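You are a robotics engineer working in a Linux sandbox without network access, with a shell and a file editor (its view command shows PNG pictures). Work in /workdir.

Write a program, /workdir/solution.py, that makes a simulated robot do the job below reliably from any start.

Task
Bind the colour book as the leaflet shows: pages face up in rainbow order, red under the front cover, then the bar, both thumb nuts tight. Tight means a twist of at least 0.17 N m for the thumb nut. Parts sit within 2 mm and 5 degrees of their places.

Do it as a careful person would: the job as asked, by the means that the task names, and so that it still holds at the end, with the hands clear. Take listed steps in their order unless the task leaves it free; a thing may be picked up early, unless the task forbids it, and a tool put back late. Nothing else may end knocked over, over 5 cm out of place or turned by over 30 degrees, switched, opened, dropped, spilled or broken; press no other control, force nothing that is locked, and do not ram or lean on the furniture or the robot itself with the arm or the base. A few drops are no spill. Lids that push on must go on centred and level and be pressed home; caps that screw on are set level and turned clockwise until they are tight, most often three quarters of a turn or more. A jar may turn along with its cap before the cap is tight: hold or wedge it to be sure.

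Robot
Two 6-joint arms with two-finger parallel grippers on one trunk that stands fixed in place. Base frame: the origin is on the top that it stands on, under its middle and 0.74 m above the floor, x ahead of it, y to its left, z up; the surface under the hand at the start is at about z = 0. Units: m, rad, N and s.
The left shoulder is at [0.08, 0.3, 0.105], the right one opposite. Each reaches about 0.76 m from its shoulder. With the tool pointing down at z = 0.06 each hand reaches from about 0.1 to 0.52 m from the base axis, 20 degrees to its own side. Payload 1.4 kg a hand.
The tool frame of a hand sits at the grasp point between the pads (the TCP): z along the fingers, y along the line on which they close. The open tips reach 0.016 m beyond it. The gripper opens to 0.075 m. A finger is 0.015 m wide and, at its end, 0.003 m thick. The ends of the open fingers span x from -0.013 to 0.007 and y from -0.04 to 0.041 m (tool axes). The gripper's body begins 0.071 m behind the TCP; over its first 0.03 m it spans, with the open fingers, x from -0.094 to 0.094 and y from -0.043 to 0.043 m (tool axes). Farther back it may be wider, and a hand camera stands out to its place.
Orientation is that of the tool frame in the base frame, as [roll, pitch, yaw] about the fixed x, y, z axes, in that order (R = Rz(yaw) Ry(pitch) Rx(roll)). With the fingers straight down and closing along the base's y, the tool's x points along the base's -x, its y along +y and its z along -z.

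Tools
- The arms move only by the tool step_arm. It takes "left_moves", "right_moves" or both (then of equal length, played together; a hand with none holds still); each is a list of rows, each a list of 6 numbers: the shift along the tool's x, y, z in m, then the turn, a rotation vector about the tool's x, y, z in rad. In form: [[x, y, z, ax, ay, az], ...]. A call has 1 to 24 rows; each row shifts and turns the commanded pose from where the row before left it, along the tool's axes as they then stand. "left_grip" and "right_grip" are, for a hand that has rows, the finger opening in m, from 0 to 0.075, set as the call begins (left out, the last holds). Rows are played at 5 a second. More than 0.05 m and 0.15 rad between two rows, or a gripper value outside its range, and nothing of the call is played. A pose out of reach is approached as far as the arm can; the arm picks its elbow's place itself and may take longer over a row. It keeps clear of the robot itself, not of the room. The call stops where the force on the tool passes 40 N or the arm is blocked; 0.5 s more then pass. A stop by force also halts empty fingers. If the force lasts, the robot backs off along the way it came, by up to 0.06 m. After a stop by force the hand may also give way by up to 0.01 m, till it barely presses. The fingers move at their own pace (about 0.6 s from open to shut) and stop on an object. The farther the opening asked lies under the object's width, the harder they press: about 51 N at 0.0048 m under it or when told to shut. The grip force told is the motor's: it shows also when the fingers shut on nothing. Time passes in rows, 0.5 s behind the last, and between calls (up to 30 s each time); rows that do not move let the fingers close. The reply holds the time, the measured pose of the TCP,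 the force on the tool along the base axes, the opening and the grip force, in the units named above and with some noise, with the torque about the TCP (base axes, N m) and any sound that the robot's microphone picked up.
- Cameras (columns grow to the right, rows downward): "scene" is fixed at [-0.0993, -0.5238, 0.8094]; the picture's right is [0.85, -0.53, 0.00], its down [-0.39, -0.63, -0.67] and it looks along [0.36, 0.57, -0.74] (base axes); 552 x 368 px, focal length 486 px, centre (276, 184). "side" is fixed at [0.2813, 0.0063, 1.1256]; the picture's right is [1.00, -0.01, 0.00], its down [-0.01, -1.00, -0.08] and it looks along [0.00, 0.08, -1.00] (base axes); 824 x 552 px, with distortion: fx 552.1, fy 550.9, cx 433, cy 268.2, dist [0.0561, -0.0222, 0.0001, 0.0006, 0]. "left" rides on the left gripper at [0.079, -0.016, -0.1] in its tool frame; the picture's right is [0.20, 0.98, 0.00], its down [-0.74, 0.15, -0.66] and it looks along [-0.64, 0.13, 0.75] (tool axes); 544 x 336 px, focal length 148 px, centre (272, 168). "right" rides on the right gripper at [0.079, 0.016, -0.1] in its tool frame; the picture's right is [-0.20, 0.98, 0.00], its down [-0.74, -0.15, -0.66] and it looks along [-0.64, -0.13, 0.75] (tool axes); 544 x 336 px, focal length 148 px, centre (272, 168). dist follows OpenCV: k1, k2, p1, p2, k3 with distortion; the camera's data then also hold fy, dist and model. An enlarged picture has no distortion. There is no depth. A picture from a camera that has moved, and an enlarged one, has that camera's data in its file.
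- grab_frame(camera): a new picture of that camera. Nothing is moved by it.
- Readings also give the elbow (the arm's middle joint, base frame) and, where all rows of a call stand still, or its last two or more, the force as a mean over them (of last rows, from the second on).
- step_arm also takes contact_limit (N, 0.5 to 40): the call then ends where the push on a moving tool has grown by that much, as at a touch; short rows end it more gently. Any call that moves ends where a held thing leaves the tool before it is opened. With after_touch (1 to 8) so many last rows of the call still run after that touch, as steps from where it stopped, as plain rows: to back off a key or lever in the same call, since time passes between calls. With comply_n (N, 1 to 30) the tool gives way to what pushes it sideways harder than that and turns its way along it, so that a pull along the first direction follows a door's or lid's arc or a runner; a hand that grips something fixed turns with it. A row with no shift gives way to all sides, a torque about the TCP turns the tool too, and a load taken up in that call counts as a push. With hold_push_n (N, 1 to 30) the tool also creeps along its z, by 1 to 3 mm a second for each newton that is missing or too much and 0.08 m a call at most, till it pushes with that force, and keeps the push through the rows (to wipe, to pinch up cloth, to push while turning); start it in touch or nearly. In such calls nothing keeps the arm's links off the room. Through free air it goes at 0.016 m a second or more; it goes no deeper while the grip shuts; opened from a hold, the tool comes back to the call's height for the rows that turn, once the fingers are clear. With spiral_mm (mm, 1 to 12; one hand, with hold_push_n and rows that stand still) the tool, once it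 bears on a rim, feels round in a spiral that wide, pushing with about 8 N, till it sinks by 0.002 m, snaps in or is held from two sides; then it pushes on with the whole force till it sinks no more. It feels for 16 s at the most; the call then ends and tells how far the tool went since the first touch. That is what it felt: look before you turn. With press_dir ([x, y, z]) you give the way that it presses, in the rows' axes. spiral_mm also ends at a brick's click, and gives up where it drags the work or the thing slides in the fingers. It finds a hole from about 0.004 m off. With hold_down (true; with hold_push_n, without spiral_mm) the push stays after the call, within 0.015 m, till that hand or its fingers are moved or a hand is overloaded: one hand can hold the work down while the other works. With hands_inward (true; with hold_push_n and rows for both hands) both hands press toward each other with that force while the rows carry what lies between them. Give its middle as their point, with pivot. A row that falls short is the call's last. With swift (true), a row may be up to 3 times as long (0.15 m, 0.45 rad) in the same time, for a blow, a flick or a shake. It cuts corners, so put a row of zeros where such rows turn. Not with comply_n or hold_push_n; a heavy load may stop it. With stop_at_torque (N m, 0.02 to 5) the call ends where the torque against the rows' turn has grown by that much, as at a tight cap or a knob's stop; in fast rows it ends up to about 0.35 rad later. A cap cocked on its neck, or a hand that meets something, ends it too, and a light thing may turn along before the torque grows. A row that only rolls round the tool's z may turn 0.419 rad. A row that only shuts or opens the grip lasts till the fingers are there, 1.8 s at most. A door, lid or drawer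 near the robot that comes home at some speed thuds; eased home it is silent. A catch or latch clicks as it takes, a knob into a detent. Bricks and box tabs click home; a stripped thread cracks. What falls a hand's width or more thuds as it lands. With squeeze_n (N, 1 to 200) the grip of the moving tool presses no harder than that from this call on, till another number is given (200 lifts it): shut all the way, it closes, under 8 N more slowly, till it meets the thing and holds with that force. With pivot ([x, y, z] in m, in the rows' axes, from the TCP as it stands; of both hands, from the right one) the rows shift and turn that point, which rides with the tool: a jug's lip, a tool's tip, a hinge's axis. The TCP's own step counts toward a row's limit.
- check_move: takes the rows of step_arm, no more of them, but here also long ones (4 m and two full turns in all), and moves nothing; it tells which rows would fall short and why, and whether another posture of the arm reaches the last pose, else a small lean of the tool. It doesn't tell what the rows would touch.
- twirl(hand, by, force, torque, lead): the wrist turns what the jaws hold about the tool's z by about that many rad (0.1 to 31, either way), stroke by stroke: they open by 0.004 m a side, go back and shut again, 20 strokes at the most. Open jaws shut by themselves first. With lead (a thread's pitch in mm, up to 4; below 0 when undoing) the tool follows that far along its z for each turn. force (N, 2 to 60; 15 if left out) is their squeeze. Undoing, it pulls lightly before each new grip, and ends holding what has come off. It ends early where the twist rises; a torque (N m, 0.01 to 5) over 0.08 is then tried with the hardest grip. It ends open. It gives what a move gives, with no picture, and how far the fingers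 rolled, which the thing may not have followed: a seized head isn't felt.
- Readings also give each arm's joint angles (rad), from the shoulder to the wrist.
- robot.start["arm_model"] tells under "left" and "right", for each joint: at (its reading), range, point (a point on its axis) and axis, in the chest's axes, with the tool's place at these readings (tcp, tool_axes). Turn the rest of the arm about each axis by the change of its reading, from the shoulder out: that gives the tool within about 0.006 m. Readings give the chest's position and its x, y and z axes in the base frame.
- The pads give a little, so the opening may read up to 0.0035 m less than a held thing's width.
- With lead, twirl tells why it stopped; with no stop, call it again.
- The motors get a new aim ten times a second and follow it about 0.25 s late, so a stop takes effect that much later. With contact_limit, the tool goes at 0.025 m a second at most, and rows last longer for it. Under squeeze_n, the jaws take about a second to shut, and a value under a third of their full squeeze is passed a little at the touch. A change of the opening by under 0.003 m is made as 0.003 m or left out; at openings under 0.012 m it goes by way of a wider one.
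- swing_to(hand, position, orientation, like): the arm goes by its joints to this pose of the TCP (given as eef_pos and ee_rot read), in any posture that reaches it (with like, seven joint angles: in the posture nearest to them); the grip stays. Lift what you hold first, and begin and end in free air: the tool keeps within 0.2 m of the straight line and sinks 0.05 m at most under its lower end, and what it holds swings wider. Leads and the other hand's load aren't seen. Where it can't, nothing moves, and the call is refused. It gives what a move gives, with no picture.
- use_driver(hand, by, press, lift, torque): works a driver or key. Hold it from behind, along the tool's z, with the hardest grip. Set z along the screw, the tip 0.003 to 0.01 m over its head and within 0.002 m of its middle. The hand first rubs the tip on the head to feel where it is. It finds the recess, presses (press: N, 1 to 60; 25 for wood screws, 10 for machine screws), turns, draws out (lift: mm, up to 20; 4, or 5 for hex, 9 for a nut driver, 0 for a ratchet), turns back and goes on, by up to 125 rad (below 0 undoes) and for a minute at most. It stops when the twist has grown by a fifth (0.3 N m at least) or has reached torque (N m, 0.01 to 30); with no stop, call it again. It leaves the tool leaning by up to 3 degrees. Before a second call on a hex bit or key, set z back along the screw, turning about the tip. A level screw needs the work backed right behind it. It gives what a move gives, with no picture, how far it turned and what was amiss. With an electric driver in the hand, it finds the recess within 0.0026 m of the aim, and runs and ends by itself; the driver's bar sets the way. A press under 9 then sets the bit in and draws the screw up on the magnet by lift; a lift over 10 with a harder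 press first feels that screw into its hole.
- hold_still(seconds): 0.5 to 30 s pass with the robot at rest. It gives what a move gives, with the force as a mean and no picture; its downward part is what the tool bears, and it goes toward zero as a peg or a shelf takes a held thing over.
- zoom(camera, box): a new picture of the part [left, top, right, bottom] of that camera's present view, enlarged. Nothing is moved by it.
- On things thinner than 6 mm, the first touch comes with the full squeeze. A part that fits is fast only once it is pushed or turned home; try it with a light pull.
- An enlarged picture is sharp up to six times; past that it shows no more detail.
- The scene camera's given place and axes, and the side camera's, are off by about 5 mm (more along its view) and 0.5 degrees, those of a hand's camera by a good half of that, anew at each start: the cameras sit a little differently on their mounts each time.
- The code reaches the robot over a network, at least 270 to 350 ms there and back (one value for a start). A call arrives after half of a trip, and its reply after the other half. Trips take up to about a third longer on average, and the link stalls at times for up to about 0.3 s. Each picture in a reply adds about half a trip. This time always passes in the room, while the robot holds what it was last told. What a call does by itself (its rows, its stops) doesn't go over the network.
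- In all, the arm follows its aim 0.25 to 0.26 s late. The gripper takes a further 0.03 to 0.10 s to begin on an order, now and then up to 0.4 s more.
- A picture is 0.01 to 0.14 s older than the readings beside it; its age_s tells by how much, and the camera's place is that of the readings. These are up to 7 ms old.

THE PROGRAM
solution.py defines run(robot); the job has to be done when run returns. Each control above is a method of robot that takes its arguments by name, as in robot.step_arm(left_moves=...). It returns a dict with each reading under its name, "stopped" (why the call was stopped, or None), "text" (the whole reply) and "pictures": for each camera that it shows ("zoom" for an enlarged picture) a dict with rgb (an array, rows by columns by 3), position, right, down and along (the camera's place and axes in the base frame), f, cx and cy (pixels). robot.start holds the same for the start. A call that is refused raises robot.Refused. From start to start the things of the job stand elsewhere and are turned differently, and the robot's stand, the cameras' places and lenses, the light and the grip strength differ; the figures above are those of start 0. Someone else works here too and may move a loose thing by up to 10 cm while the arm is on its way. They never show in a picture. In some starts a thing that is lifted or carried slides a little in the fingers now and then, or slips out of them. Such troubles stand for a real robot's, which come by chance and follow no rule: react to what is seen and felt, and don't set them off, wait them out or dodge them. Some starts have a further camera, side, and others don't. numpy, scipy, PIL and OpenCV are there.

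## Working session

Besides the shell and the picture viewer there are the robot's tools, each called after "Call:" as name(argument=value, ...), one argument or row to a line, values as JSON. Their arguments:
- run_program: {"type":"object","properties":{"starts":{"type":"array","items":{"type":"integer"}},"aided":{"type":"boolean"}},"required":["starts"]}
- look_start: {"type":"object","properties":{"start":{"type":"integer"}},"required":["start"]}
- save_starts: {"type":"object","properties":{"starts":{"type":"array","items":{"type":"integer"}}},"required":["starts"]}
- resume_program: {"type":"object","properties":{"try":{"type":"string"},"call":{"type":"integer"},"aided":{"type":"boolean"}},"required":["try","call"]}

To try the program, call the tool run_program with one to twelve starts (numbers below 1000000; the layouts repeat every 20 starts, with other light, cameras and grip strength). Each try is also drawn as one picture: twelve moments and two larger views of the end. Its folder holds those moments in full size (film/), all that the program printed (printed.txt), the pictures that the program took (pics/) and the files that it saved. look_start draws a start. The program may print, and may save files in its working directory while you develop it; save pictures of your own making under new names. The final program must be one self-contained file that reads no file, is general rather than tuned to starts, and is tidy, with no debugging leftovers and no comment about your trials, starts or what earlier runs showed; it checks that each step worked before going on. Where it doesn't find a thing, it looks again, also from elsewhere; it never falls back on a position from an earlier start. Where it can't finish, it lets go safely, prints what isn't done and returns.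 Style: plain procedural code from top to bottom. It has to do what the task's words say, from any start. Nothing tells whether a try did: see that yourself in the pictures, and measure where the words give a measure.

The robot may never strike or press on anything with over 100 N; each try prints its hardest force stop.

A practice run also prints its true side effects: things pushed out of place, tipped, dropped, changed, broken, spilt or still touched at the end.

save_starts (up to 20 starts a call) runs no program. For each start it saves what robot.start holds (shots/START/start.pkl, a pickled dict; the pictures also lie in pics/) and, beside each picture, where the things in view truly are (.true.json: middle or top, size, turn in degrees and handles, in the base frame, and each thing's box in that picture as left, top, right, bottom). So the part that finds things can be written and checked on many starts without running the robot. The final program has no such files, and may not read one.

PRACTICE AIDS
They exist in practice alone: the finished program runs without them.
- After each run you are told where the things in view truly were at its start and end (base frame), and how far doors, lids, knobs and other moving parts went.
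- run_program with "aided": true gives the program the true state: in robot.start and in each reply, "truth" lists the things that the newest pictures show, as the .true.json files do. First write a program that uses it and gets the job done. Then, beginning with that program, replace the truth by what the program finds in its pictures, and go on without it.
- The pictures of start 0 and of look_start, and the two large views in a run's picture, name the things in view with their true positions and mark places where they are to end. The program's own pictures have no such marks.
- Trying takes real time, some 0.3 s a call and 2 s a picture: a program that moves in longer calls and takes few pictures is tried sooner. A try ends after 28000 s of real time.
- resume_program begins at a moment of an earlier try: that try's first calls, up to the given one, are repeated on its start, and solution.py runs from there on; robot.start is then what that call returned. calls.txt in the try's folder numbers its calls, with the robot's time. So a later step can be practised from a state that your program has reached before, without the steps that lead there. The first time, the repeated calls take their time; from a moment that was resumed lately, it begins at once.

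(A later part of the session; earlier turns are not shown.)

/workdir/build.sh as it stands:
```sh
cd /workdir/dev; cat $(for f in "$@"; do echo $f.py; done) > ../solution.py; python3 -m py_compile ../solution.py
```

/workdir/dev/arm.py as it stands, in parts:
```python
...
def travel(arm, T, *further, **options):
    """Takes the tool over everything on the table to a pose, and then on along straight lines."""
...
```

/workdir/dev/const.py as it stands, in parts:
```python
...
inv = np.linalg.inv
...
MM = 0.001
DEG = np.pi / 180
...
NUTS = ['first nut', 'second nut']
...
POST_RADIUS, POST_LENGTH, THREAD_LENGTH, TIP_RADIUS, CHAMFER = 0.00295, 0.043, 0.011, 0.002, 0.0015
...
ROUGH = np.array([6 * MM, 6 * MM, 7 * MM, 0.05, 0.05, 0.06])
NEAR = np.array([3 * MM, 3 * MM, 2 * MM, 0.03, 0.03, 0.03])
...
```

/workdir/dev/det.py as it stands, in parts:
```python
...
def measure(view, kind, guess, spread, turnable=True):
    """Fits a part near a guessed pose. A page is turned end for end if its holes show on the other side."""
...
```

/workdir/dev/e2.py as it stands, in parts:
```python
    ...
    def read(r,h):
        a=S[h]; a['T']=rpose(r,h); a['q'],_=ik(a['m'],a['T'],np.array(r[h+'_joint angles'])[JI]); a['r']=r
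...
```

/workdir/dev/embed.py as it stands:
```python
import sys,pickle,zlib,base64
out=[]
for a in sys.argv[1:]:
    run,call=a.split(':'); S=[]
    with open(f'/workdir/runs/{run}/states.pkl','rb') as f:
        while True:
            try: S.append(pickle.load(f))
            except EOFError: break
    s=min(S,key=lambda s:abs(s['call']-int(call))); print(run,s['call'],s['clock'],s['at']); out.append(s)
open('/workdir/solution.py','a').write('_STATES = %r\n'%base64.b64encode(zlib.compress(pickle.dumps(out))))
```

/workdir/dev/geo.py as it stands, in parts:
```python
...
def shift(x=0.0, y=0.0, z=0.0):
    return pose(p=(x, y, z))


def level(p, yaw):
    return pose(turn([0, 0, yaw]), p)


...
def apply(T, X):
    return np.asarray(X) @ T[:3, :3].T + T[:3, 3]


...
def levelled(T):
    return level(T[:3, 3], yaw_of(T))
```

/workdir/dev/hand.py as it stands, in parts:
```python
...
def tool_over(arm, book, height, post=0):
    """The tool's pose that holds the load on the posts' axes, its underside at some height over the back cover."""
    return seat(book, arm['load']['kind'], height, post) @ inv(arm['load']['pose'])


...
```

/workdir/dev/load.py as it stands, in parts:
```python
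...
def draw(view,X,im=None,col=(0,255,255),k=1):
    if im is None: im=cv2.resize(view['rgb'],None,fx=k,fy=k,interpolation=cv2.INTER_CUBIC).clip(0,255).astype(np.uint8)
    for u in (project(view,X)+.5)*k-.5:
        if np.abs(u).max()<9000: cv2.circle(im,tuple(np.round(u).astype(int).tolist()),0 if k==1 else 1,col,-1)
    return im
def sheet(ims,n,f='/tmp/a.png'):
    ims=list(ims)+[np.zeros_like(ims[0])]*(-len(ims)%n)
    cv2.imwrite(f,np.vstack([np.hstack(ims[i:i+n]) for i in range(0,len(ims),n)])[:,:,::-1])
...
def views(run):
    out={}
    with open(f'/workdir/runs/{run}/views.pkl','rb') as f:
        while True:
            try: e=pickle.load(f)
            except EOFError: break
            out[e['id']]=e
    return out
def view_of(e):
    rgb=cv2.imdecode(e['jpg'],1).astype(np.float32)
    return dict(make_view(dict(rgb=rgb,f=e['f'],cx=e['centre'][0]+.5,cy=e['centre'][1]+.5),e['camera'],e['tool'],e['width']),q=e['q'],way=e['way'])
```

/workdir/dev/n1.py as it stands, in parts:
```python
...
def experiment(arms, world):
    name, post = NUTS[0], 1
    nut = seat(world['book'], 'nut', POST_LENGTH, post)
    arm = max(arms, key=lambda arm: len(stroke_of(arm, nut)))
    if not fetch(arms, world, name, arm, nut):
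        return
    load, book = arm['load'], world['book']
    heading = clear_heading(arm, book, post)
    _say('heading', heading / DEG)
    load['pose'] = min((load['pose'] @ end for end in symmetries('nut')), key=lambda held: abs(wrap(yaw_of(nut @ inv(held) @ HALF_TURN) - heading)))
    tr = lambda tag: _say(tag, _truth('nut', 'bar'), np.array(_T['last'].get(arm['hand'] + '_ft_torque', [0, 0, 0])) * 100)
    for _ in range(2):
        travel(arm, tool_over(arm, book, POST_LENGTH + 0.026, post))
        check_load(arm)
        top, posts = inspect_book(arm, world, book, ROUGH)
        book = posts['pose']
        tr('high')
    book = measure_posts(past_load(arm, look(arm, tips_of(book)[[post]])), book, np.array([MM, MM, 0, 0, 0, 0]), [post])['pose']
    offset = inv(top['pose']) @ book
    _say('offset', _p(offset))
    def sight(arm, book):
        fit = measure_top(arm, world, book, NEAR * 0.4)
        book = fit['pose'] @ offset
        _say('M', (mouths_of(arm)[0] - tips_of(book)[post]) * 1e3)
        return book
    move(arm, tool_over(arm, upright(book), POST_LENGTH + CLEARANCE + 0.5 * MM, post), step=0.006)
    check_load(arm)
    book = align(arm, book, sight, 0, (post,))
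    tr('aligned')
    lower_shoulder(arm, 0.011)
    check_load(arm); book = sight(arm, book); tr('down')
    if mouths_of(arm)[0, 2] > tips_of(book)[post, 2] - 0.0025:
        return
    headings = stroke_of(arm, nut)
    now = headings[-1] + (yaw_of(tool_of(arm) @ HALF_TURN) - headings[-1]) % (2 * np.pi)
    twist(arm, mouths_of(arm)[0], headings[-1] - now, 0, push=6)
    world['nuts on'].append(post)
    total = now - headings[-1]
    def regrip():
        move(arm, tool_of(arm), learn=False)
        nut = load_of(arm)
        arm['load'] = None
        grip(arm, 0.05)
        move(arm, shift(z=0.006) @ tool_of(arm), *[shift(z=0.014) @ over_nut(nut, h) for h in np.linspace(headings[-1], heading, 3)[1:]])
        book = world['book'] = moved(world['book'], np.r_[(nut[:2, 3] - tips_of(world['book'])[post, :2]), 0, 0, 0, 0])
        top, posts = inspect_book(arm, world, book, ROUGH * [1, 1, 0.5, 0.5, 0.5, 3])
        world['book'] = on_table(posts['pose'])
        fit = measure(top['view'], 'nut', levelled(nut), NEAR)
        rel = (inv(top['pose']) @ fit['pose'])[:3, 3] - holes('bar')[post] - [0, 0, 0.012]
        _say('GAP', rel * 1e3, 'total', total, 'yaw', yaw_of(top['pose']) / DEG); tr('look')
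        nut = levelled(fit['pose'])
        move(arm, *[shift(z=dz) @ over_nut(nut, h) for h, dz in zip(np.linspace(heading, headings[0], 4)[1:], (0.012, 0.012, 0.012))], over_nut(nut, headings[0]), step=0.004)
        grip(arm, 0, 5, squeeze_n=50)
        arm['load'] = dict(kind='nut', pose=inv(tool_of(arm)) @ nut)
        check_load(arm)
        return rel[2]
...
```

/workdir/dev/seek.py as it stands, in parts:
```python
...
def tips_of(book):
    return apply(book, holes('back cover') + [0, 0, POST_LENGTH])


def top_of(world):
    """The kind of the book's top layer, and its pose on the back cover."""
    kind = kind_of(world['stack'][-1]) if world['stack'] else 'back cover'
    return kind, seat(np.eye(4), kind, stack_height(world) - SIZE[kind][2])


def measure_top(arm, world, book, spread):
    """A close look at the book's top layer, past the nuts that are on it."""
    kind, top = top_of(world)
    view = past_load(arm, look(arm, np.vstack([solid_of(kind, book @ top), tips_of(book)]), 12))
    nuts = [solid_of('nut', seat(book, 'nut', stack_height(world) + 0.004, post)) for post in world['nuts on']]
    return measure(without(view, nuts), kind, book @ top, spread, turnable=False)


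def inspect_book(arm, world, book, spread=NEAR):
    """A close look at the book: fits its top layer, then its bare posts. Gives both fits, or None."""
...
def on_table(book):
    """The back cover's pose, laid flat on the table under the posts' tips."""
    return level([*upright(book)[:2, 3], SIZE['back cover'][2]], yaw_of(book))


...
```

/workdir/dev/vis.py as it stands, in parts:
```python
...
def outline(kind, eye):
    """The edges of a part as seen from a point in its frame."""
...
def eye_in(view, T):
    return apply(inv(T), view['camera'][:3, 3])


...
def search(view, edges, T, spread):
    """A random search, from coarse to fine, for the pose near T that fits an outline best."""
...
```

```bash
cd /workdir; cut -c1-220 runs/020_start3/trace.txt | head -16; tail -9 runs/020_start3/calls.txt
```

```text
 790  1108  RESUME end 1107.5 ['stopped', 'text', 'clock', 'left_eef_pos', 'left_ee_rot', 'left_ft_force', 'left_ft_torque', 'left_width', 'left_gripper_force', 'left_joint angles', 'left_elbow', 'right_eef_pos', 'right_
 790  1108  > fetch [L R]  first nut R (342.3 -39.2 60.0 y-89.1 t0.0)
 790  1108   > pick R  first nut (0.0 0.0 8.2 y77.1 t0.0)
 791  1109      set_aim R = None 
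 792  1112      travel R (265.0 -175.0 61.2 y167.1 t0.0) = True [ 0.2  0.2 -0.7  4.4  2.8 -4.8]
 793  1112      measure v793 nut (265.0 -175.0 18.0 y90.0 t0.0) [ 6.  6.  7. 50. 50. 60.] = fit[nut (264.9 -173.4 17.3 y90.0 t0.4) s[0.97, 0.99] h0.25 hs0.79 c(46 0.97 0.24)] 
 794  1115      move R (264.9 -173.4 25.5 y167.1 t0.0) = True (array([ 1.3, -0. , -0.4, -1.5, -2.9, -4. ]), array([ 1.7, -1.3,  3.8]))
 796  1120      move R (266.0 -173.7 80.0 y166.9 t0.2) = True (array([-1.2, -1.2,  0.3,  1.6,  2.1, -4. ]), array([-1. ,  0.2, -5.4]))
 797  1120      measure v797 nut (264.9 -174.6 71.8 y89.6 t0.1) [ 3.  3.  2. 30. 30. 30.] = fit[nut (263.7 -174.7 73.5 y89.8 t0.5) s[0.97, 1.0] h1.89 hs0.83 c(43 0.99 0.16)] 
 797  1120      check_load R = v797 (-1.2 -0.4 -6.5 y103.1 t0.6) w23.2 z [61.5] F[0 0 0]
 797  1120   < pick  = True 
 797  1120  < fetch  = True 
 797  1120  heading -17.241481014821854
 798  1123  STOP step_arm stopped in row 6 (right hand): the held thing left the tool; the commanded pose is now the measured one
 798  1123    travel R (343.4 -39.1 92.5 y167.8 t0.6) = False [-10.6 -30.3  -2.2   0.2  -3.7  -6.8]
 798  1123    check_load R = None None
791 1108.7 s swing_to
792 1112.3 s step_arm
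793 1112.7 s zoom
794 1115.0 s step_arm
795 1117.8 s step_arm
796 1119.9 s step_arm
797 1120.2 s zoom
798 1123.4 s step_arm
799 1123.7 s zoom
```

View /workdir/runs/020_start3/film.png

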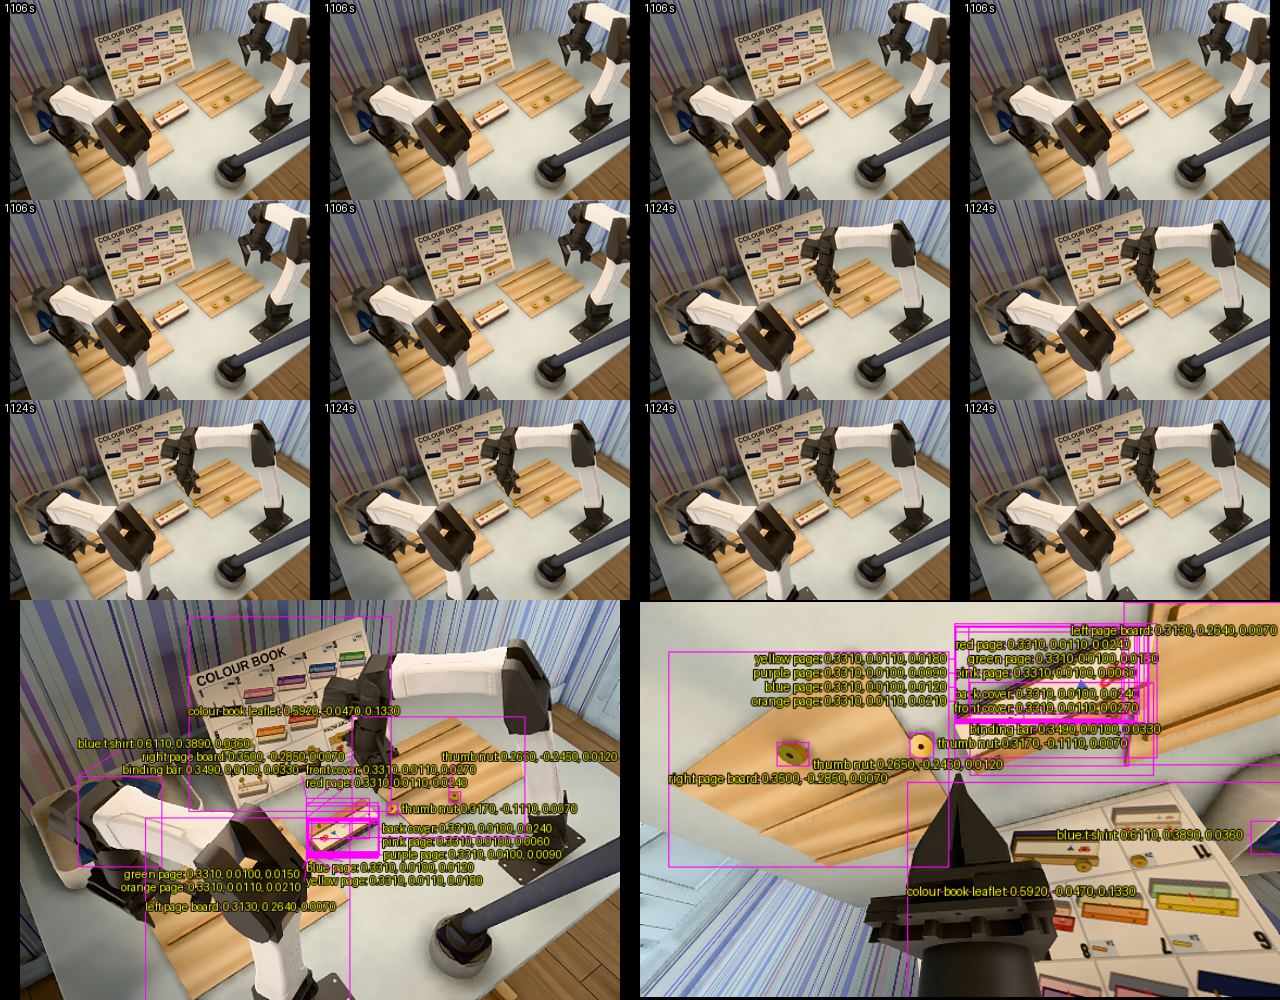

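```bash
cd /workdir; python3 - <<'E'
p='dev/n1.py'; s=open(p).read()
s=s.replace("name, post = NUTS[0], 1","name, post = NUTS[1], 1")
open(p,'w').write(s)
E
sh build.sh const geo vis det arm seek hand n1 trace; python3 dev/embed.py 017_start3:790
cat > dev/show.sh <<'E'
grep -v -e " measure" -e "> inspect" -e "< inspect" -e " move [RL]" -e " look " /workdir/runs/$1/trace.txt | sed "s/, ('b nut', \[0.265, -0.[0-9]*, 0.012\], -*180.0, 0)//; s/'//g; s/g bar, //; s/b nut, //; s/ 0\.\([0-9]\)/ .\1/g; s/check_load [RL] = v[0-9]*/CL/; s/F\[0 0 0\]//" | cut -c6-200 | tail -n +$2 | awk '/ lag /{sub(/^ *[0-9]+ +lag/,"");l=$0;next}{print $0 l; l=""}' | tr -s ' '
E
```

```text
017_start3 790 1107.5 end
```

Call:
resume_program(
  try="017_start3",
  call=790,
  aided=true,
)

```text
start 3: the program ran to its end; ended at 1125 s after 10 calls; force stops 0; side effects: cb nut1 is still touched; picture: runs/021_start3/film.png
truly, at the start (base frame, m): back cover middle [0.337, 0.001, 0.024], turned -90.0 degrees; pink page middle [0.354, 0.223, 0.016], turned 1.0 degrees; purple page middle [0.39, -0.411, 0.016], turned 0.0 degrees; blue page middle [0.39, -0.159, 0.016], turned 0.0 degrees; green page middle [0.349, 0.391, 0.016], turned 1.0 degrees; yellow page middle [0.356, 0.139, 0.016], turned 1.0 degrees; orange page middle [0.39, -0.327, 0.016], turned 0.0 degrees; red page middle [0.351, 0.307, 0.016], turned 1.0 degrees; front cover middle [0.39, -0.243, 0.016], turned 0.0 degrees; binding bar middle [0.229, 0.212, 0.01], turned -89.0 degrees; thumb nut middle [0.265, -0.175, 0.012], turned 180.0 degrees; thumb nut middle [0.265, -0.245, 0.012], turned 180.0 degrees; right page board middle [0.35, -0.285, 0.007], turned -90.0 degrees; left page board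 middle [0.313, 0.264, 0.007], turned -89.0 degrees; blue t-shirt middle [0.611, 0.389, 0.036], its own corners (two of the hem, then the upper outer ends) [[0.532, 0.385, 0.005], [0.604, 0.393, 0.005], [0.66, 0.291, 0.005], [0.556, 0.466, 0.005]], the middle of its top edge [0.695, 0.367, 0.009], 21% lying open; washing basket middle [0.608, 0.38, 0.03], turned -90.0 degrees
truly, at the end (base frame, m): back cover middle [0.331, 0.01, 0.024], turned -88.0 degrees; pink page middle [0.331, 0.01, 0.006], turned -88.0 degrees; purple page middle [0.331, 0.01, 0.009], turned -88.0 degrees; blue page middle [0.331, 0.01, 0.012], turned -88.0 degrees; green page middle [0.331, 0.01, 0.015], turned -88.0 degrees; yellow page middle [0.331, 0.011, 0.018], turned -89.0 degrees; orange page middle [0.331, 0.011, 0.021], turned -88.0 degrees; red page middle [0.331, 0.011, 0.024], turned -89.0 degrees; front cover middle [0.331, 0.011, 0.027], turned -89.0 degrees; binding bar middle [0.349, 0.01, 0.033], turned -88.0 degrees; thumb nut middle [0.265, -0.175, 0.012], turned 180.0 degrees; thumb nut middle [0.341, -0.04, 0.081], turned 155.0 degrees; left page board middle [0.313, 0.264, 0.007], turned -89.0 degrees; colour book leaflet middle [0.592, -0.047, 0.133], turned -91.0 degrees; right page board middle [0.35, -0.285, 0.007], turned -90.0 degrees; blue t-shirt middle [0.611, 0.389, 0.036], its own corners (two of the hem, then the upper outer ends) [[0.532, 0.385, 0.005], [0.604, 0.393, 0.005], [0.66, 0.291, 0.005], [0.556, 0.466, 0.005]], the middle of its top edge [0.695, 0.367, 0.009], 21% lying open
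Traceback (most recent call last):
  File "solution.py", line 1497, in run
    globals().get('experiment', globals().get('bind'))(state['arms'], state['world'])
    ~~~~~~~~~~~~~~~~~~~~~~~~~~~~~~~~~~~~~~~~~~~~~~~~~~^^^^^^^^^^^^^^^^^^^^^^^^^^^^^^^
  File "solution.py", line 1339, in experiment
    top, posts = inspect_book(arm, world, book, ROUGH)
    ^^^^^^^^^^
TypeError: cannot unpack non-iterable NoneType object
```

```bash
cd /workdir; sh dev/show.sh 021_start3 17
```

```text
op, posts = inspect_book(arm, world, book, ROUGH)
^^^^^^^^^
rror: cannot unpack non-iterable NoneType object
```

```bash
cd /workdir; cut -c1-250 runs/021_start3/trace.txt | sed -n 13,20p;  grep -A3 "> inspect_book" runs/019_start3/trace.txt | grep measure | cut -c1-220 | sed 's/\[ *[0-9. ]*\]//' | head -24; cat > /tmp/t1.py <<'E'
exec(open('/workdir/dev/load.py').read())
V=views('021_start3'); v=view_of(V[800]); 
f=measure(v,'bar',level([.3415,.0088,.038],-89.1*DEG),ROUGH)
im=draw(v,apply(f['pose'],outline('bar',eye_in(v,f['pose']))[:,:3]),k=2)
sheet([im],1)
E
python3 /tmp/t1.py
```

```text
 797  1120  heading -17.241481014821854
 798  1123    travel R (342.6 -38.9 91.8 y171.1 t0.2) = True [-0.8  0.3  0.6 -0.1 -1.   1.8]
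 799  1123    measure v799 nut (341.3 -38.8 86.8 y-89.0 t0.1) [ 3.  3.  2. 30. 30. 30.] = fit[nut (341.2 -38.8 86.9 y-89.2 t0.0) s[0.95, 0.96] h2.07 hs1.00 c(39 0.99 0.17)] 
 799  1123    check_load R = v799 (-0.4 -0.4 -5.7 y-80.4 t0.2) w23.0 z [74.9] F[0 0 0]
 799  1123  > inspect_book R  (323.5 8.5 5.0 y-89.1 t0.0) [ 6.  6.  7. 50. 50. 60.]
 800  1123     measure v800 bar (341.5 8.8 38.0 y-89.1 t0.0) [ 6.  6.  7. 50. 50. 60.] = fit[bar (348.9 11.7 37.7 y-88.0 t2.1) s[0.72, 0.98, 0.99] h0.34 hs0.66 c(30 0.61 0.91)] 
 800  1123     measure_posts v800 (330.9 11.1 4.7 y-88.0 t0.0) [ 1.   1.   0.7  6.   6.  10. ] [0 1] = posts[(331.3 12.1 5.5 y-88.3 t0.0) [0.73, 0.0] n[52, 2]] 
 800  1123  < inspect_book  = None 
 800  1123     measure v800 bar (341.5 8.8 38.0 y-89.1 t0.0)  = fit[bar (348.6 12.1 37.8 y-88.3 t0.3) s[0.67, 0.98, 0.99] h0.12 hs0.77 c(30 0.60 0.91)] 
 800  1123     measure_posts v800 (330.6 11.5 4.8 y-88.3 t0.0)  [0 1] = posts[(330.0 12.9 5.1 y-89.8 t0.3) [0.72, 0.79] n[52, 27]] 
 803  1126     measure v803 bar (347.9 12.8 38.2 y-89.8 t0.3)  = fit[bar (348.3 12.2 37.7 y-88.4 t0.9) s[0.67, 0.98, 0.99, 0.99] h0.16 hs0.72 c(29 0.60 0.91)] 
 803  1126     measure_posts v803 (330.3 11.7 4.7 y-88.4 t0.0)  [0 1] = posts[(330.4 12.4 5.4 y-88.9 t0.1) [0.68, 0.64] n[52, 19]] 
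 822  1152     measure v822 bar (348.9 12.7 38.0 y-89.1 t0.0)  = fit[bar (348.4 12.7 38.0 y-88.4 t0.1) s[0.68, 0.98, 0.98, 0.99] h0.35 hs0.75 c(30 0.60 0.87)] 
 822  1152     measure_posts v822 (330.4 12.2 5.0 y-88.4 t0.0)  [0] = posts[(331.0 12.9 5.3 y-88.5 t0.0) [0.66, 0.0] n[52, 0]] 
 832  1179     measure v832 bar (349.7 14.0 38.0 y-88.5 t0.0)  = fit[bar (351.2 15.0 38.0 y-90.4 t0.6) s[0.8, 0.98, 0.99, 0.99] h0.37 hs0.56 c(29 0.60 0.85)] 
 832  1179     measure_posts v832 (333.2 15.2 5.0 y-90.4 t0.0)  [0] = posts[(333.9 15.6 5.3 y-90.6 t0.0) [0.7, 0.0] n[52, 0]] 
 842  1204     measure v842 bar (351.0 14.7 38.0 y-90.6 t0.0)  = fit[bar (351.7 15.6 38.1 y-92.2 t0.5) s[0.83, 0.98, 0.98, 0.99] h0.36 hs0.68 c(30 0.61 0.89)] 
 842  1204     measure_posts v842 (333.7 16.3 5.1 y-92.2 t0.0)  [0] = posts[(334.3 16.8 5.4 y-92.3 t0.1) [0.69, 0.0] n[52, 0]] 
 852  1230     measure v852 bar (352.5 15.9 38.0 y-92.3 t0.0)  = fit[bar (354.3 16.1 37.9 y-94.6 t0.2) s[0.85, 0.98, 0.98, 0.99] h0.35 hs0.64 c(31 0.61 0.88)] 
 852  1230     measure_posts v852 (336.3 17.6 4.9 y-94.6 t0.0)  [0] = posts[(337.0 18.3 5.3 y-94.7 t0.0) [0.79, 0.0] n[52, 0]] 
 862  1256     measure v862 bar (354.4 16.6 38.0 y-94.7 t0.0)  = fit[bar (361.5 15.5 38.0 y-103.5 t0.9) s[0.79, 0.98, 0.99, 0.99] h0.35 hs0.68 c(30 0.63 0.86)] 
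 862  1256     measure_posts v862 (344.0 19.7 5.0 y-103.5 t0.0)  [0] = posts[(344.7 20.7 5.6 y-103.5 t0.1) [0.83, 0.0] n[52, 0]] 
 872  1282     measure v872 bar (362.0 16.5 38.0 y-103.5 t0.0)  = fit[bar (363.2 17.1 38.0 y-105.8 t1.1) s[0.84, 0.98, 0.99, 0.99] h0.36 hs0.62 c(30 0.65 0.81)] 
 872  1282     measure_posts v872 (345.9 22.0 5.0 y-105.8 t0.0)  [0] = posts[(346.5 22.4 5.4 y-105.9 t0.1) [0.84, 0.0] n[52, 0]] 
 882  1308     measure v882 bar (364.0 16.1 38.0 y-105.9 t0.0)  = fit[bar (365.4 15.8 38.2 y-107.4 t1.0) s[0.87, 0.98, 0.99, 0.99] h0.32 hs0.63 c(30 0.65 0.86)] 
 882  1308     measure_posts v882 (348.2 21.2 5.2 y-107.4 t0.0)  [0] = posts[(348.7 21.5 5.7 y-107.4 t0.1) [0.86, 0.0] n[52, 0]] 
 892  1334     measure v892 bar (365.3 15.9 38.0 y-107.4 t0.0)  = fit[bar (367.4 15.8 38.5 y-110.2 t0.8) s[0.91, 0.98, 0.99, 0.99] h0.34 hs0.70 c(30 0.64 0.87)] 
 892  1334     measure_posts v892 (350.6 22.0 5.5 y-110.2 t0.0)  [0] = posts[(351.1 22.4 5.9 y-110.3 t0.1) [0.85, 0.0] n[52, 0]] 
 902  1360     measure v902 bar (367.1 15.0 38.0 y-110.3 t0.0)  = fit[bar (370.1 14.3 38.2 y-113.6 t0.9) s[0.95, 0.97, 0.98, 0.99] h0.32 hs0.64 c(30 0.64 0.84)] 
 902  1360     measure_posts v902 (353.6 21.5 5.2 y-113.6 t0.0)  [0] = posts[(354.3 21.8 5.6 y-113.7 t0.1) [0.87, 0.0] n[40, 0]] 
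 912  1386     measure v912 bar (369.8 15.3 38.0 y-113.7 t0.0)  = fit[bar (370.0 14.5 39.1 y-113.5 t1.3) s[0.95, 0.98, 0.99, 0.99] h0.32 hs0.68 c(30 0.65 0.89)] 
 912  1386     measure_posts v912 (353.5 21.7 6.1 y-113.5 t0.0)  [0] = posts[(354.3 22.4 6.5 y-113.5 t0.0) [0.85, 0.0] n[40, 0]] 
```

View /tmp/a.png

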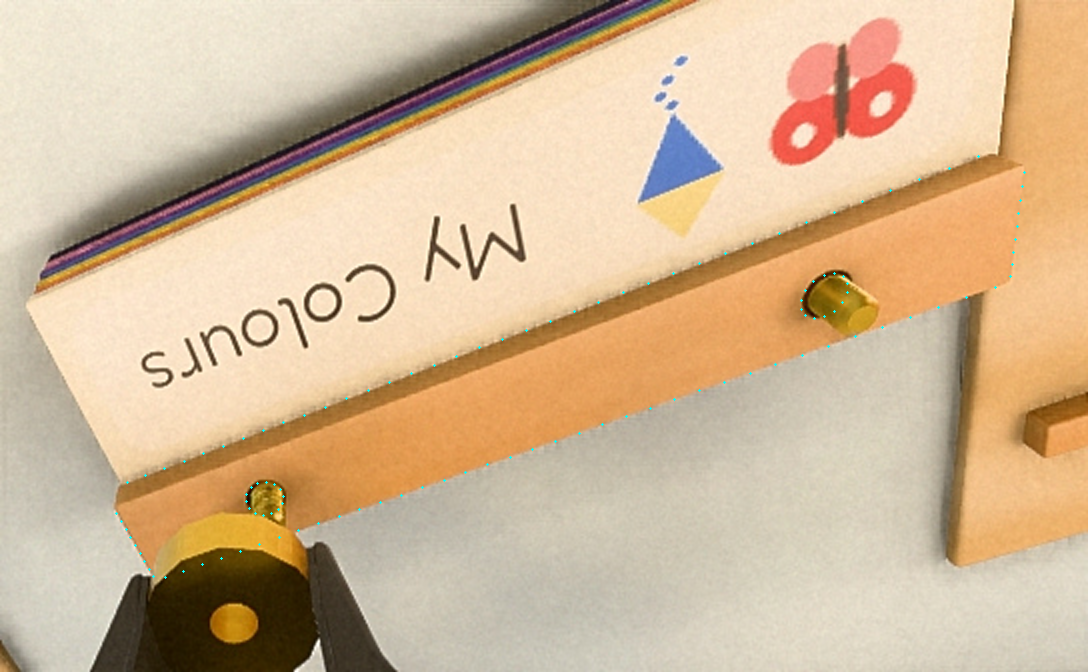

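```bash
cd /workdir; python3 - <<'E'
p='dev/n1.py'; s=open(p).read()
s=s.replace('''        top, posts = inspect_book(arm, world, book, ROUGH)
        book = posts['pose']
''','''        top = measure_top(arm, world, book, ROUGH)
        book = levelled(top['pose']) @ inv(top_of(world)[1])
''').replace("travel(arm, tool_over(arm, book, POST_LENGTH + 0.026, post))","travel(arm, tool_over(arm, book, POST_LENGTH + 0.022, post) @ shift(-0.006))")
s=s.replace('''        top, posts = inspect_book(arm, world, book, ROUGH * [1, 1, 0.5, 0.5, 0.5, 3])
        world['book'] = on_table(posts['pose'])''','''        top = measure_top(arm, world, book, ROUGH * [1, 1, 0.5, 0.5, 0.5, 3])
        world['book'] = on_table(levelled(top['pose']) @ inv(top_of(world)[1]))''')
open(p,'w').write(s)
E
sh build.sh const geo vis det arm seek hand n1 trace; python3 dev/embed.py 017_start3:790
```

```text
017_start3 790 1107.5 end
```

Call:
resume_program(
  try="017_start3",
  call=790,
  aided=true,
)

```text
start 3: the program ran to its end; ended at 1175 s after 44 calls; force stops 0; side effects: none; picture: runs/022_start3/film.png
truly, at the start (base frame, m): back cover middle [0.337, 0.001, 0.024], turned -90.0 degrees; pink page middle [0.354, 0.223, 0.016], turned 1.0 degrees; purple page middle [0.39, -0.411, 0.016], turned 0.0 degrees; blue page middle [0.39, -0.159, 0.016], turned 0.0 degrees; green page middle [0.349, 0.391, 0.016], turned 1.0 degrees; yellow page middle [0.356, 0.139, 0.016], turned 1.0 degrees; orange page middle [0.39, -0.327, 0.016], turned 0.0 degrees; red page middle [0.351, 0.307, 0.016], turned 1.0 degrees; front cover middle [0.39, -0.243, 0.016], turned 0.0 degrees; binding bar middle [0.229, 0.212, 0.01], turned -89.0 degrees; thumb nut middle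 [0.265, -0.175, 0.012], turned 180.0 degrees; thumb nut middle [0.265, -0.245, 0.012], turned 180.0 degrees; right page board middle [0.35, -0.285, 0.007], turned -90.0 degrees; left page board middle [0.313, 0.264, 0.007], turned -89.0 degrees; blue t-shirt middle [0.611, 0.389, 0.036], its own corners (two of the hem, then the upper outer ends) [[0.532, 0.385, 0.005], [0.604, 0.393, 0.005], [0.66, 0.291, 0.005], [0.556, 0.466, 0.005]], the middle of its top edge [0.695, 0.367, 0.009], 21% lying open; washing basket middle [0.608, 0.38, 0.03], turned -90.0 degrees
truly, at the end (base frame, m): back cover middle [0.331, 0.01, 0.024], turned -89.0 degrees; pink page middle [0.331, 0.01, 0.006], turned -89.0 degrees; purple page middle [0.331, 0.01, 0.009], turned -89.0 degrees; blue page middle [0.331, 0.011, 0.012], turned -89.0 degrees; green page middle [0.331, 0.01, 0.015], turned -89.0 degrees; yellow page middle [0.331, 0.011, 0.018], turned -89.0 degrees; orange page middle [0.331, 0.011, 0.021], turned -89.0 degrees; red page middle [0.331, 0.011, 0.024], turned -89.0 degrees; front cover middle [0.331, 0.011, 0.027], turned -89.0 degrees; binding bar middle [0.348, 0.01, 0.033], turned -89.0 degrees; thumb nut middle [0.265, -0.175, 0.012], turned 180.0 degrees; thumb nut middle [0.374, -0.06, 0.006], turned 28.0 degrees; left page board middle [0.313, 0.264, 0.007], turned -89.0 degrees; colour book leaflet middle [0.592, -0.047, 0.133], turned -91.0 degrees; right page board middle [0.35, -0.285, 0.007], turned -90.0 degrees; blue t-shirt middle [0.611, 0.389, 0.036], its own corners (two of the hem, then the upper outer ends) [[0.532, 0.385, 0.005], [0.604, 0.393, 0.005], [0.66, 0.291, 0.005], [0.556, 0.466, 0.005]], the middle of its top edge [0.695, 0.367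, 0.009], 21% lying open
Traceback (most recent call last):
  File "solution.py", line 1497, in run
    globals().get('experiment', globals().get('bind'))(state['arms'], state['world'])
    ~~~~~~~~~~~~~~~~~~~~~~~~~~~~~~~~~~~~~~~~~~~~~~~~~~^^^^^^^^^^^^^^^^^^^^^^^^^^^^^^^
  File "solution.py", line 1386, in experiment
    twist(arm, mouths_of(arm)[0], -angle, 0, push=10); total += angle
               ~~~~~~~~~^^^^^
  File "solution.py", line 1127, in mouths_of
    kind = arm['load']['kind']
           ~~~~~~~~~~~^^^^^^^^
TypeError: 'NoneType' object is not subscriptable
```

```bash
cd /workdir; sh dev/show.sh 022_start3 17
```

```text
 1130 CL (-1.1 -0.4 -6.3 y-78.7 t0.6) w23.2 z [49.1] 
 1130 M [-0.1 -3.1 -0.3]
 1133 M [-0.3 -3.4 -0.6]
 1135 M [-0.7 -3.5 -0.6]
 1138 M [-0.6 -3.4 1.8]
 1140 M [ 2.2 -0.9 1.1]
 1142 M [0.2 1.3 1.6]
 1144 M [0.3 1. 1. ]
 1147 M [-0.2 .7 1.1]
 1149 M [-0.1 .5 .8]
 1149 aligned [([0.349, .01, .033], -88.0, 0), ([0.352, -0.036, .057], 156.0, 1)] [0 0 0]
 1152 lower_shoulder R .0110 = True z [47.9] F[-3.8 -2.9 2.2]
 1152 CL (-1.1 -0.4 -6.2 y-78.8 t0.4) w23.2 z [47.7] 
 1152 M [-0.3 0. -2.5]
 1152 down [([0.349, .01, .033], -88.0, 0), ([0.352, -0.036, .054], 155.0, 0)] [0 0 0]
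 1163 GAP [ 5.3 -4.8 9.5] total .9940300779297838 yaw -88.63109068583037
 1175 check_load R = None None
 1175 Traceback (most recent call last):
e "solution.py", line 1497, in run
lobals().get(experiment, globals().get(bind))(state[arms], state[world])
~~~~~~~~~~~~~~~~~~~~~~~~~~~~~~~~~~~~~~~~~~~~~~~~~^^^^^^^^^^^^^^^^^^^^^^^^^^^^^^^
e "solution.py", line 1386, in experiment
wist(arm, mouths_of(arm)[0], -angle, 0, push=10); total += angle
 ~~~~~~~~~^^^^^
e "solution.py", line 1127, in mouths_of
ind = arm[load][kind]
 ~~~~~~~~~~~^^^^^^^^
rror: NoneType object is not subscriptable
```

```bash
cd /workdir; grep -e "measure" -e offset -e " M " -e high -e aligned runs/022_start3/trace.txt | sed 's/\[ *[0-9. ]*\] = /=/' | cut -c1-190 | tail -n +3 | head -32; cat > /tmp/t1.py <<'E'
exec(open('/workdir/dev/load.py').read())
import re
V=views('022_start3'); T=open('/workdir/runs/022_start3/trace.txt').read(); ims=[]
for i in (803,807,817,823):
    v=view_of(V[i]); m=re.search(r'measure v%d bar .*fit\[bar \((\S+) (\S+) (\S+) y(\S+)'%i,T)
    if not m: continue
    g=level(np.array([float(m[k]) for k in (1,2,3)])*MM,float(m[4])*DEG)
    f=measure(v,'bar',g,NEAR*.3)
    ims.append(draw(v,apply(f['pose'],outline('bar',eye_in(v,f['pose']))[:,:3])))
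sheet(ims,2)
E
python3 /tmp/t1.py
```

```text
 799  1123    measure v799 nut (348.0 -40.4 82.8 y-89.0 t0.1) =fit[nut (348.0 -40.4 82.8 y-89.2 t0.1) s[0.88, 0.99] h1.72 hs1.00 c(42 0.98 0.19)] 
 800  1123    measure v800 bar (341.5 8.8 38.0 y-89.1 t0.0) =fit[bar (348.8 11.5 37.7 y-88.0 t1.2) s[0.63, 0.98, 0.99, 0.99] h0.16 hs0.60 c(30 0.59 0.91)] 
 800  1123  high [('g bar', [0.349, 0.01, 0.033], -88.0, 0), ('b nut', [0.265, -0.175, 0.012], 180.0, 0), ('b nut', [0.348, -0.042, 0.077], 155.0, 0)] [0 0 0]
 802  1126    measure v802 nut (354.7 -37.6 80.8 y-87.4 t0.1) =fit[nut (354.7 -37.6 80.7 y-87.4 t0.1) s[0.99, 0.99] h1.55 hs1.00 c(42 0.99 0.22)] 
 803  1126    measure v803 bar (348.8 11.5 37.7 y-88.0 t0.0) =fit[bar (348.1 12.0 37.7 y-88.1 t1.6) s[0.44, 0.98, 0.99, 0.99] h0.07 hs0.57 c(30 0.60 0.92)] 
 803  1126  high [('g bar', [0.349, 0.01, 0.033], -88.0, 0), ('b nut', [0.265, -0.175, 0.012], 180.0, 0), ('b nut', [0.355, -0.039, 0.075], 157.0, 0)] [0 0 0]
 804  1126    measure_posts v804 (330.1 11.5 4.7 y-88.1 t0.0) [1. 1. 0. 0. 0. 0.] =posts[(330.5 11.9 4.7 y-88.1 t0.0) [0.0, 0.87] n[0, 52]] 
 804  1126  offset (0.0 -18.4 -32.6 y0.0 t1.6)
 806  1130    measure v806 nut (351.0 -37.6 60.8 y-88.5 t0.6) =fit[nut (350.9 -37.5 61.1 y-88.8 t0.8) s[0.98, 0.99] h0.46 hs0.89 c(41 0.99 0.24)] 
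 807  1130    measure v807 bar (348.5 12.5 37.7 y-88.1 t0.0) =fit[bar (348.7 13.0 39.0 y-88.3 t0.5) s[0.72, 0.95, 0.99] h0.35 hs0.69 c(30 0.59 0.88)] 
 807  1130  M [-0.1 -3.1 -0.3]
 809  1133    measure v809 bar (349.1 13.5 39.0 y-88.3 t1.7) =fit[bar (349.1 12.2 39.2 y-88.5 t1.7) s[0.63, 0.98, 0.98] h0.33 hs0.55 c(30 0.60 0.83)] 
 809  1133  M [-0.3 -3.4 -0.6]
 811  1135    measure v811 bar (349.5 12.7 39.2 y-88.5 t3.2) =fit[bar (349.3 12.4 39.2 y-88.7 t3.3) s[0.19, 0.98, 0.99] h0.33 hs0.72 c(29 0.59 0.88)] 
 811  1135  M [-0.7 -3.5 -0.6]
 813  1138    measure v813 bar (349.8 12.9 39.2 y-88.6 t4.8) =fit[bar (349.5 12.7 39.1 y-88.8 t4.7) s[0.15, 0.98, 0.99] h0.34 hs0.58 c(29 0.59 0.85)] 
 813  1138  M [-0.6 -3.4  1.8]
 815  1140    measure v815 bar (349.9 13.1 39.0 y-88.7 t6.2) =fit[bar (349.6 12.7 38.7 y-88.7 t6.2) s[0.28, 0.98, 0.98, 0.99] h0.32 hs0.57 c(30 0.60 0.84)] 
 815  1140  M [ 2.2 -0.9  1.1]
 817  1142    measure v817 bar (350.0 13.2 38.7 y-88.6 t7.6) =fit[bar (350.1 12.3 39.1 y-88.8 t7.2) s[0.18, 0.88, 0.98, 0.99] h0.32 hs0.60 c(30 0.60 0.89)] 
 817  1142  M [0.2 1.3 1.6]
 819  1144    measure v819 bar (350.5 12.7 39.0 y-88.6 t8.7) =fit[bar (349.1 13.0 39.4 y-88.8 t8.2) s[0.32, 0.88, 0.95, 0.99] h0.30 hs0.69 c(30 0.60 0.89)] 
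 819  1144  M [0.3 1.  1. ]
 821  1147    measure v821 bar (349.5 13.4 39.3 y-88.7 t9.7) =fit[bar (349.1 12.3 39.6 y-88.8 t9.2) s[0.28, 0.66, 0.95, 0.99] h0.29 hs0.37 c(29 0.60 0.92)] 
 821  1147  M [-0.2  0.7  1.1]
 823  1149    measure v823 bar (349.5 12.8 39.5 y-88.6 t10.6) =fit[bar (350.0 12.9 40.0 y-88.8 t9.9) s[0.32, 0.44, 0.95, 0.99] h0.33 hs0.41 c(30 0.60 0.87)] 
 823  1149  M [-0.1  0.5  0.8]
 823  1149  aligned [('g bar', [0.349, 0.01, 0.033], -88.0, 0), ('b nut', [0.265, -0.175, 0.012], 180.0, 0), ('b nut', [0.352, -0.036, 0.057], 156.0, 1)] [0 0 0]
 825  1152    measure v825 nut (353.1 -34.5 59.6 y-89.0 t1.0) =fit[nut (353.1 -34.5 59.7 y-89.1 t0.9) s[0.98, 0.99] h0.42 hs0.95 c(42 0.98 0.25)] 
 826  1152    measure v826 bar (350.4 13.4 39.9 y-88.7 t11.4) =fit[bar (349.7 12.8 39.4 y-88.9 t10.9) s[0.28, 0.37, 0.98, 0.99] h0.32 hs0.45 c(30 0.59 0.89)] 
 826  1152  M [-0.3  0.  -2.5]
 831  1163    measure v831 bar (351.3 10.7 38.0 y-89.1 t0.0) =fit[bar (348.5 13.1 38.1 y-88.6 t0.3) s[0.67, 0.98, 0.98, 0.99] h0.34 hs0.77 c(29 0.59 0.91)] 
```

```bash
cd /workdir; cat > /tmp/t1.py <<'E'
exec(open('/workdir/dev/load.py').read())
V=views('022_start3'); print(list(V)[-4:])
V2=views('020_start3')
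ims=[view_of(V[i])['rgb'].clip(0,255).astype(np.uint8) for i in list(V)[-2:]]
sheet(ims,2)
E
python3 /tmp/t1.py; ls runs/022_start3/film | tail -3; python3 - <<'E'
import cv2,glob,numpy as np
a=cv2.imread('/tmp/a.png'); out=[]
for r in ('020','022'):
    im=cv2.imread(f'/workdir/runs/{r}_start3/film.png'); out.append(cv2.resize(im[600:1000,640:1280],(544,340)))
cv2.imwrite('/tmp/a.png',np.vstack([a,np.hstack(out)]))
E
```

```text
[823, 825, 826, 831]
09_1175s.png
10_1175s.png
11_1175s.png
```

View /tmp/a.png

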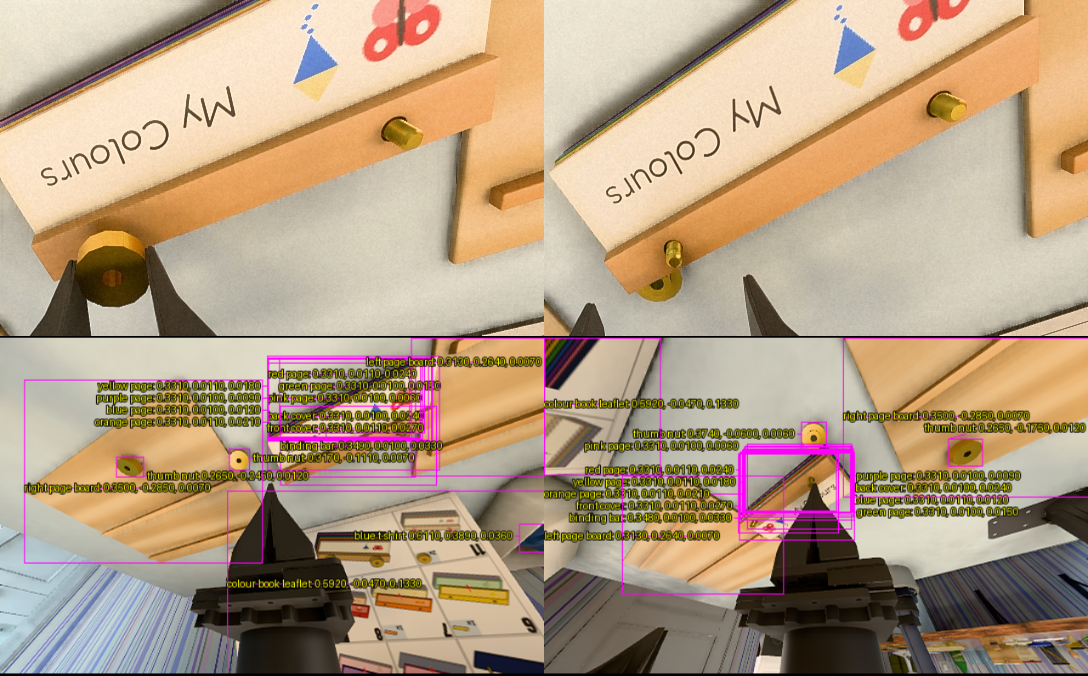

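```bash
cd /workdir; python3 - <<'E'
p='dev/n1.py'; s=open(p).read()
s=s.replace("top = measure_top(arm, world, book, ROUGH)","top = measure_top(arm, world, book, ROUGH * [1, 1, 0.5, 0.1, 0.1, 1])")
s=s.replace("offset = inv(top['pose']) @ book","offset = inv(levelled(top['pose'])) @ book")
s=s.replace('''        fit = measure_top(arm, world, book, NEAR * 0.4)
        book = fit['pose'] @ offset''','''        fit = measure_top(arm, world, book, NEAR * [0.6, 0.6, 0.4, 0.15, 0.15, 0.4])
        book = levelled(fit['pose']) @ offset''')
s=s.replace("ROUGH * [1, 1, 0.5, 0.5, 0.5, 3]","ROUGH * [1, 1, 0.3, 0.1, 0.1, 3]")
s=s.replace("tips_of(book)[post, 2] - 0.0025","tips_of(book)[post, 2] - 0.0033")
open(p,'w').write(s)
E
sh build.sh const geo vis det arm seek hand n1 trace; python3 dev/embed.py 017_start3:790
```

```text
017_start3 790 1107.5 end
```

Call:
resume_program(
  try="017_start3",
  call=790,
  aided=true,
)

```text
start 3: the program ran to its end; ended at 1310 s after 91 calls; force stops 0; side effects: none; picture: runs/023_start3/film.png
truly, at the start (base frame, m): back cover middle [0.337, 0.001, 0.024], turned -90.0 degrees; pink page middle [0.354, 0.223, 0.016], turned 1.0 degrees; purple page middle [0.39, -0.411, 0.016], turned 0.0 degrees; blue page middle [0.39, -0.159, 0.016], turned 0.0 degrees; green page middle [0.349, 0.391, 0.016], turned 1.0 degrees; yellow page middle [0.356, 0.139, 0.016], turned 1.0 degrees; orange page middle [0.39, -0.327, 0.016], turned 0.0 degrees; red page middle [0.351, 0.307, 0.016], turned 1.0 degrees; front cover middle [0.39, -0.243, 0.016], turned 0.0 degrees; binding bar middle [0.229, 0.212, 0.01], turned -89.0 degrees; thumb nut middle [0.265, -0.175, 0.012], turned 180.0 degrees; thumb nut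 middle [0.265, -0.245, 0.012], turned 180.0 degrees; right page board middle [0.35, -0.285, 0.007], turned -90.0 degrees; left page board middle [0.313, 0.264, 0.007], turned -89.0 degrees; blue t-shirt middle [0.611, 0.389, 0.036], its own corners (two of the hem, then the upper outer ends) [[0.532, 0.385, 0.005], [0.604, 0.393, 0.005], [0.66, 0.291, 0.005], [0.556, 0.466, 0.005]], the middle of its top edge [0.695, 0.367, 0.009], 21% lying open; washing basket middle [0.608, 0.38, 0.03], turned -90.0 degrees
truly, at the end (base frame, m): back cover middle [0.343, -0.006, 0.024], turned -82.0 degrees; pink page middle [0.343, -0.006, 0.007], turned -83.0 degrees; purple page middle [0.343, -0.006, 0.009], turned -82.0 degrees; blue page middle [0.343, -0.006, 0.012], turned -82.0 degrees; green page middle [0.343, -0.006, 0.015], turned -83.0 degrees; yellow page middle [0.343, -0.006, 0.018], turned -83.0 degrees; orange page middle [0.343, -0.006, 0.021], turned -83.0 degrees; red page middle [0.343, -0.006, 0.024], turned -83.0 degrees; front cover middle [0.343, -0.007, 0.028], turned -82.0 degrees; binding bar middle [0.361, -0.004, 0.034], turned -82.0 degrees; thumb nut middle [0.265, -0.175, 0.012], turned 180.0 degrees; thumb nut middle [0.367, -0.051, 0.046], turned 75.0 degrees; left page board middle [0.313, 0.264, 0.007], turned -89.0 degrees; colour book leaflet middle [0.592, -0.047, 0.133], turned -91.0 degrees; right page board middle [0.35, -0.285, 0.007], turned -90.0 degrees; blue t-shirt middle [0.611, 0.389, 0.036], its own corners (two of the hem, then the upper outer ends) [[0.532, 0.385, 0.005], [0.604, 0.393, 0.005], [0.66, 0.291, 0.005], [0.556, 0.466, 0.005]], the middle of its top edge [0.695, 0.367, 0.009], 21% lying open
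Traceback (most recent call last):
  File "solution.py", line 1497, in run
    globals().get('experiment', globals().get('bind'))(state['arms'], state['world'])
    ~~~~~~~~~~~~~~~~~~~~~~~~~~~~~~~~~~~~~~~~~~~~~~~~~~^^^^^^^^^^^^^^^^^^^^^^^^^^^^^^^
  File "solution.py", line 1391, in experiment
    centre, first = mouths_of(arm)[0], tool_of(arm)
                    ~~~~~~~~~^^^^^
  File "solution.py", line 1127, in mouths_of
    kind = arm['load']['kind']
           ~~~~~~~~~~~^^^^^^^^
TypeError: 'NoneType' object is not subscriptable
```

```bash
cd /workdir; sh dev/show.sh 023_start3 17
```

```text
 1132 offset (-0.1 -17.5 -33.0 y0.0 t0.0)
 1136 CL (0.0 -0.3 -6.7 y-77.0 t0.5) w23.8 z [47.3] 
 1136 M [ .2 -0.7 -1.6]
 1138 M [ .2 -0.6 -1.5]
 1141 M [ .5 -0.3 1.7]
 1143 M [ .6 -0.2 1.7]
 1145 M [ .6 -0.3 1.6]
 1147 M [0.1 .4 1.8]
 1147 aligned [([0.349, .01, .033], -88.0, 0), ([0.35, -0.037, .056], 131.0, 0)] [0 0 0]
 1150 lower_shoulder R .0110 = True z [43.5] F[-5. -3.4 .2]
 1150 CL (-0.1 -0.3 -6.6 y-76.8 t0.1) w23.8 z [43.6] 
 1150 M [-0.2 -0. -4.1]
 1150 down [([0.348, .011, .033], -88.0, 0), ([0.35, -0.037, .05], 131.0, 0)] [0 0 0]
 1162 GAP [ 6.6 -6.9 6. ] total .9773910393716883 yaw -88.5830584895621
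 1173 CL (-3.7 -0.2 -3.1 y62.3 t0.7) w23.2 z [43.4] 
 1182 stroke [([0.347, .005, .033], -91.0, 0), ([0.346, -0.044, .049], -136.0, 0)] [-9. -1. 15.] [-4.5 21.1 41.9 -5.2 49.1 22.7] [ 6. 3. 10.2] (347.4 -46.9 56.6 y113.7 t0.9)
 1190 GAP [ 1.1 -1.5 5. ] total 4.817115393759213 yaw -90.86344020888235
 1201 CL (-2.0 -0.4 -5.3 y-149.0 t0.9) w22.2 z [42.8] 
 1210 stroke [([0.347, .004, .033], -91.0, 0), ([0.346, -0.044, .048], 2.0, 0)] [-3. 14. 11.] [ 7.6 21.5 42.6 -4.9 52.9 18. ] [ 6.2 2.8 10.3] (346.4 -44.8 58.6 y113.5 t0.7)
 1217 GAP [-1.7 -4.3 3.5] total 8.656839748146737 yaw -91.28503998292963
 1228 CL (-5.8 -0.6 -6.0 y-9.7 t0.7) w22.2 z [41.8] 
 1238 stroke [([0.347, .004, .033], -91.0, 0), ([0.346, -0.043, .048], 141.0, 0)] [ 22. -10. 15.] [-3.8 20.8 42.9 -4.1 56. 24.4] [5. 3.2 9.6] (347.9 -47.6 58.3 y113.6 t0.5)
 1245 GAP [-0.4 -1.8 3.6] total 12.496564102534261 yaw -91.33459926950063
 1256 CL (-1.4 -0.4 -7.2 y128.8 t0.5) w23.2 z [41.2] 
 1265 stroke [([0.347, .005, .033], -91.0, 0), ([0.346, -0.043, .047], -81.0, 0)] [-3. 11. 10.] [ 6.7 24.8 38.4 -0.6 52. 16.6] [ 5.9 2.8 11.1] (346.4 -43.8 59.0 y113.5 t0.5)
 1272 GAP [ 1.2 -3.9 2.6] total 16.336288456921785 yaw -91.46655045824541
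 1283 CL (-3.2 -0.4 -8.6 y-93.0 t0.7) w23.6 z [40.6] 
 1293 stroke [([0.348, .004, .034], -92.0, 0), ([0.346, -0.044, .046], 58.0, 0)] [-5. -3. 10.] [-4.3 24.3 40.9 -2.3 53. 21. ] [ 5. 3.5 10.9] (346.7 -45.7 59.9 y113.5 t0.6)
 1300 GAP [-1.7 -5.8 1.1] total 20.17601281130931 yaw -91.83136898850557
 1310 check_load R = None None
 1310 Traceback (most recent call last):
e "solution.py", line 1497, in run
lobals().get(experiment, globals().get(bind))(state[arms], state[world])
~~~~~~~~~~~~~~~~~~~~~~~~~~~~~~~~~~~~~~~~~~~~~~~~~^^^^^^^^^^^^^^^^^^^^^^^^^^^^^^^
e "solution.py", line 1391, in experiment
entre, first = mouths_of(arm)[0], tool_of(arm)
 ~~~~~~~~~^^^^^
e "solution.py", line 1127, in mouths_of
ind = arm[load][kind]
 ~~~~~~~~~~~^^^^^^^^
rror: NoneType object is not subscriptable
```

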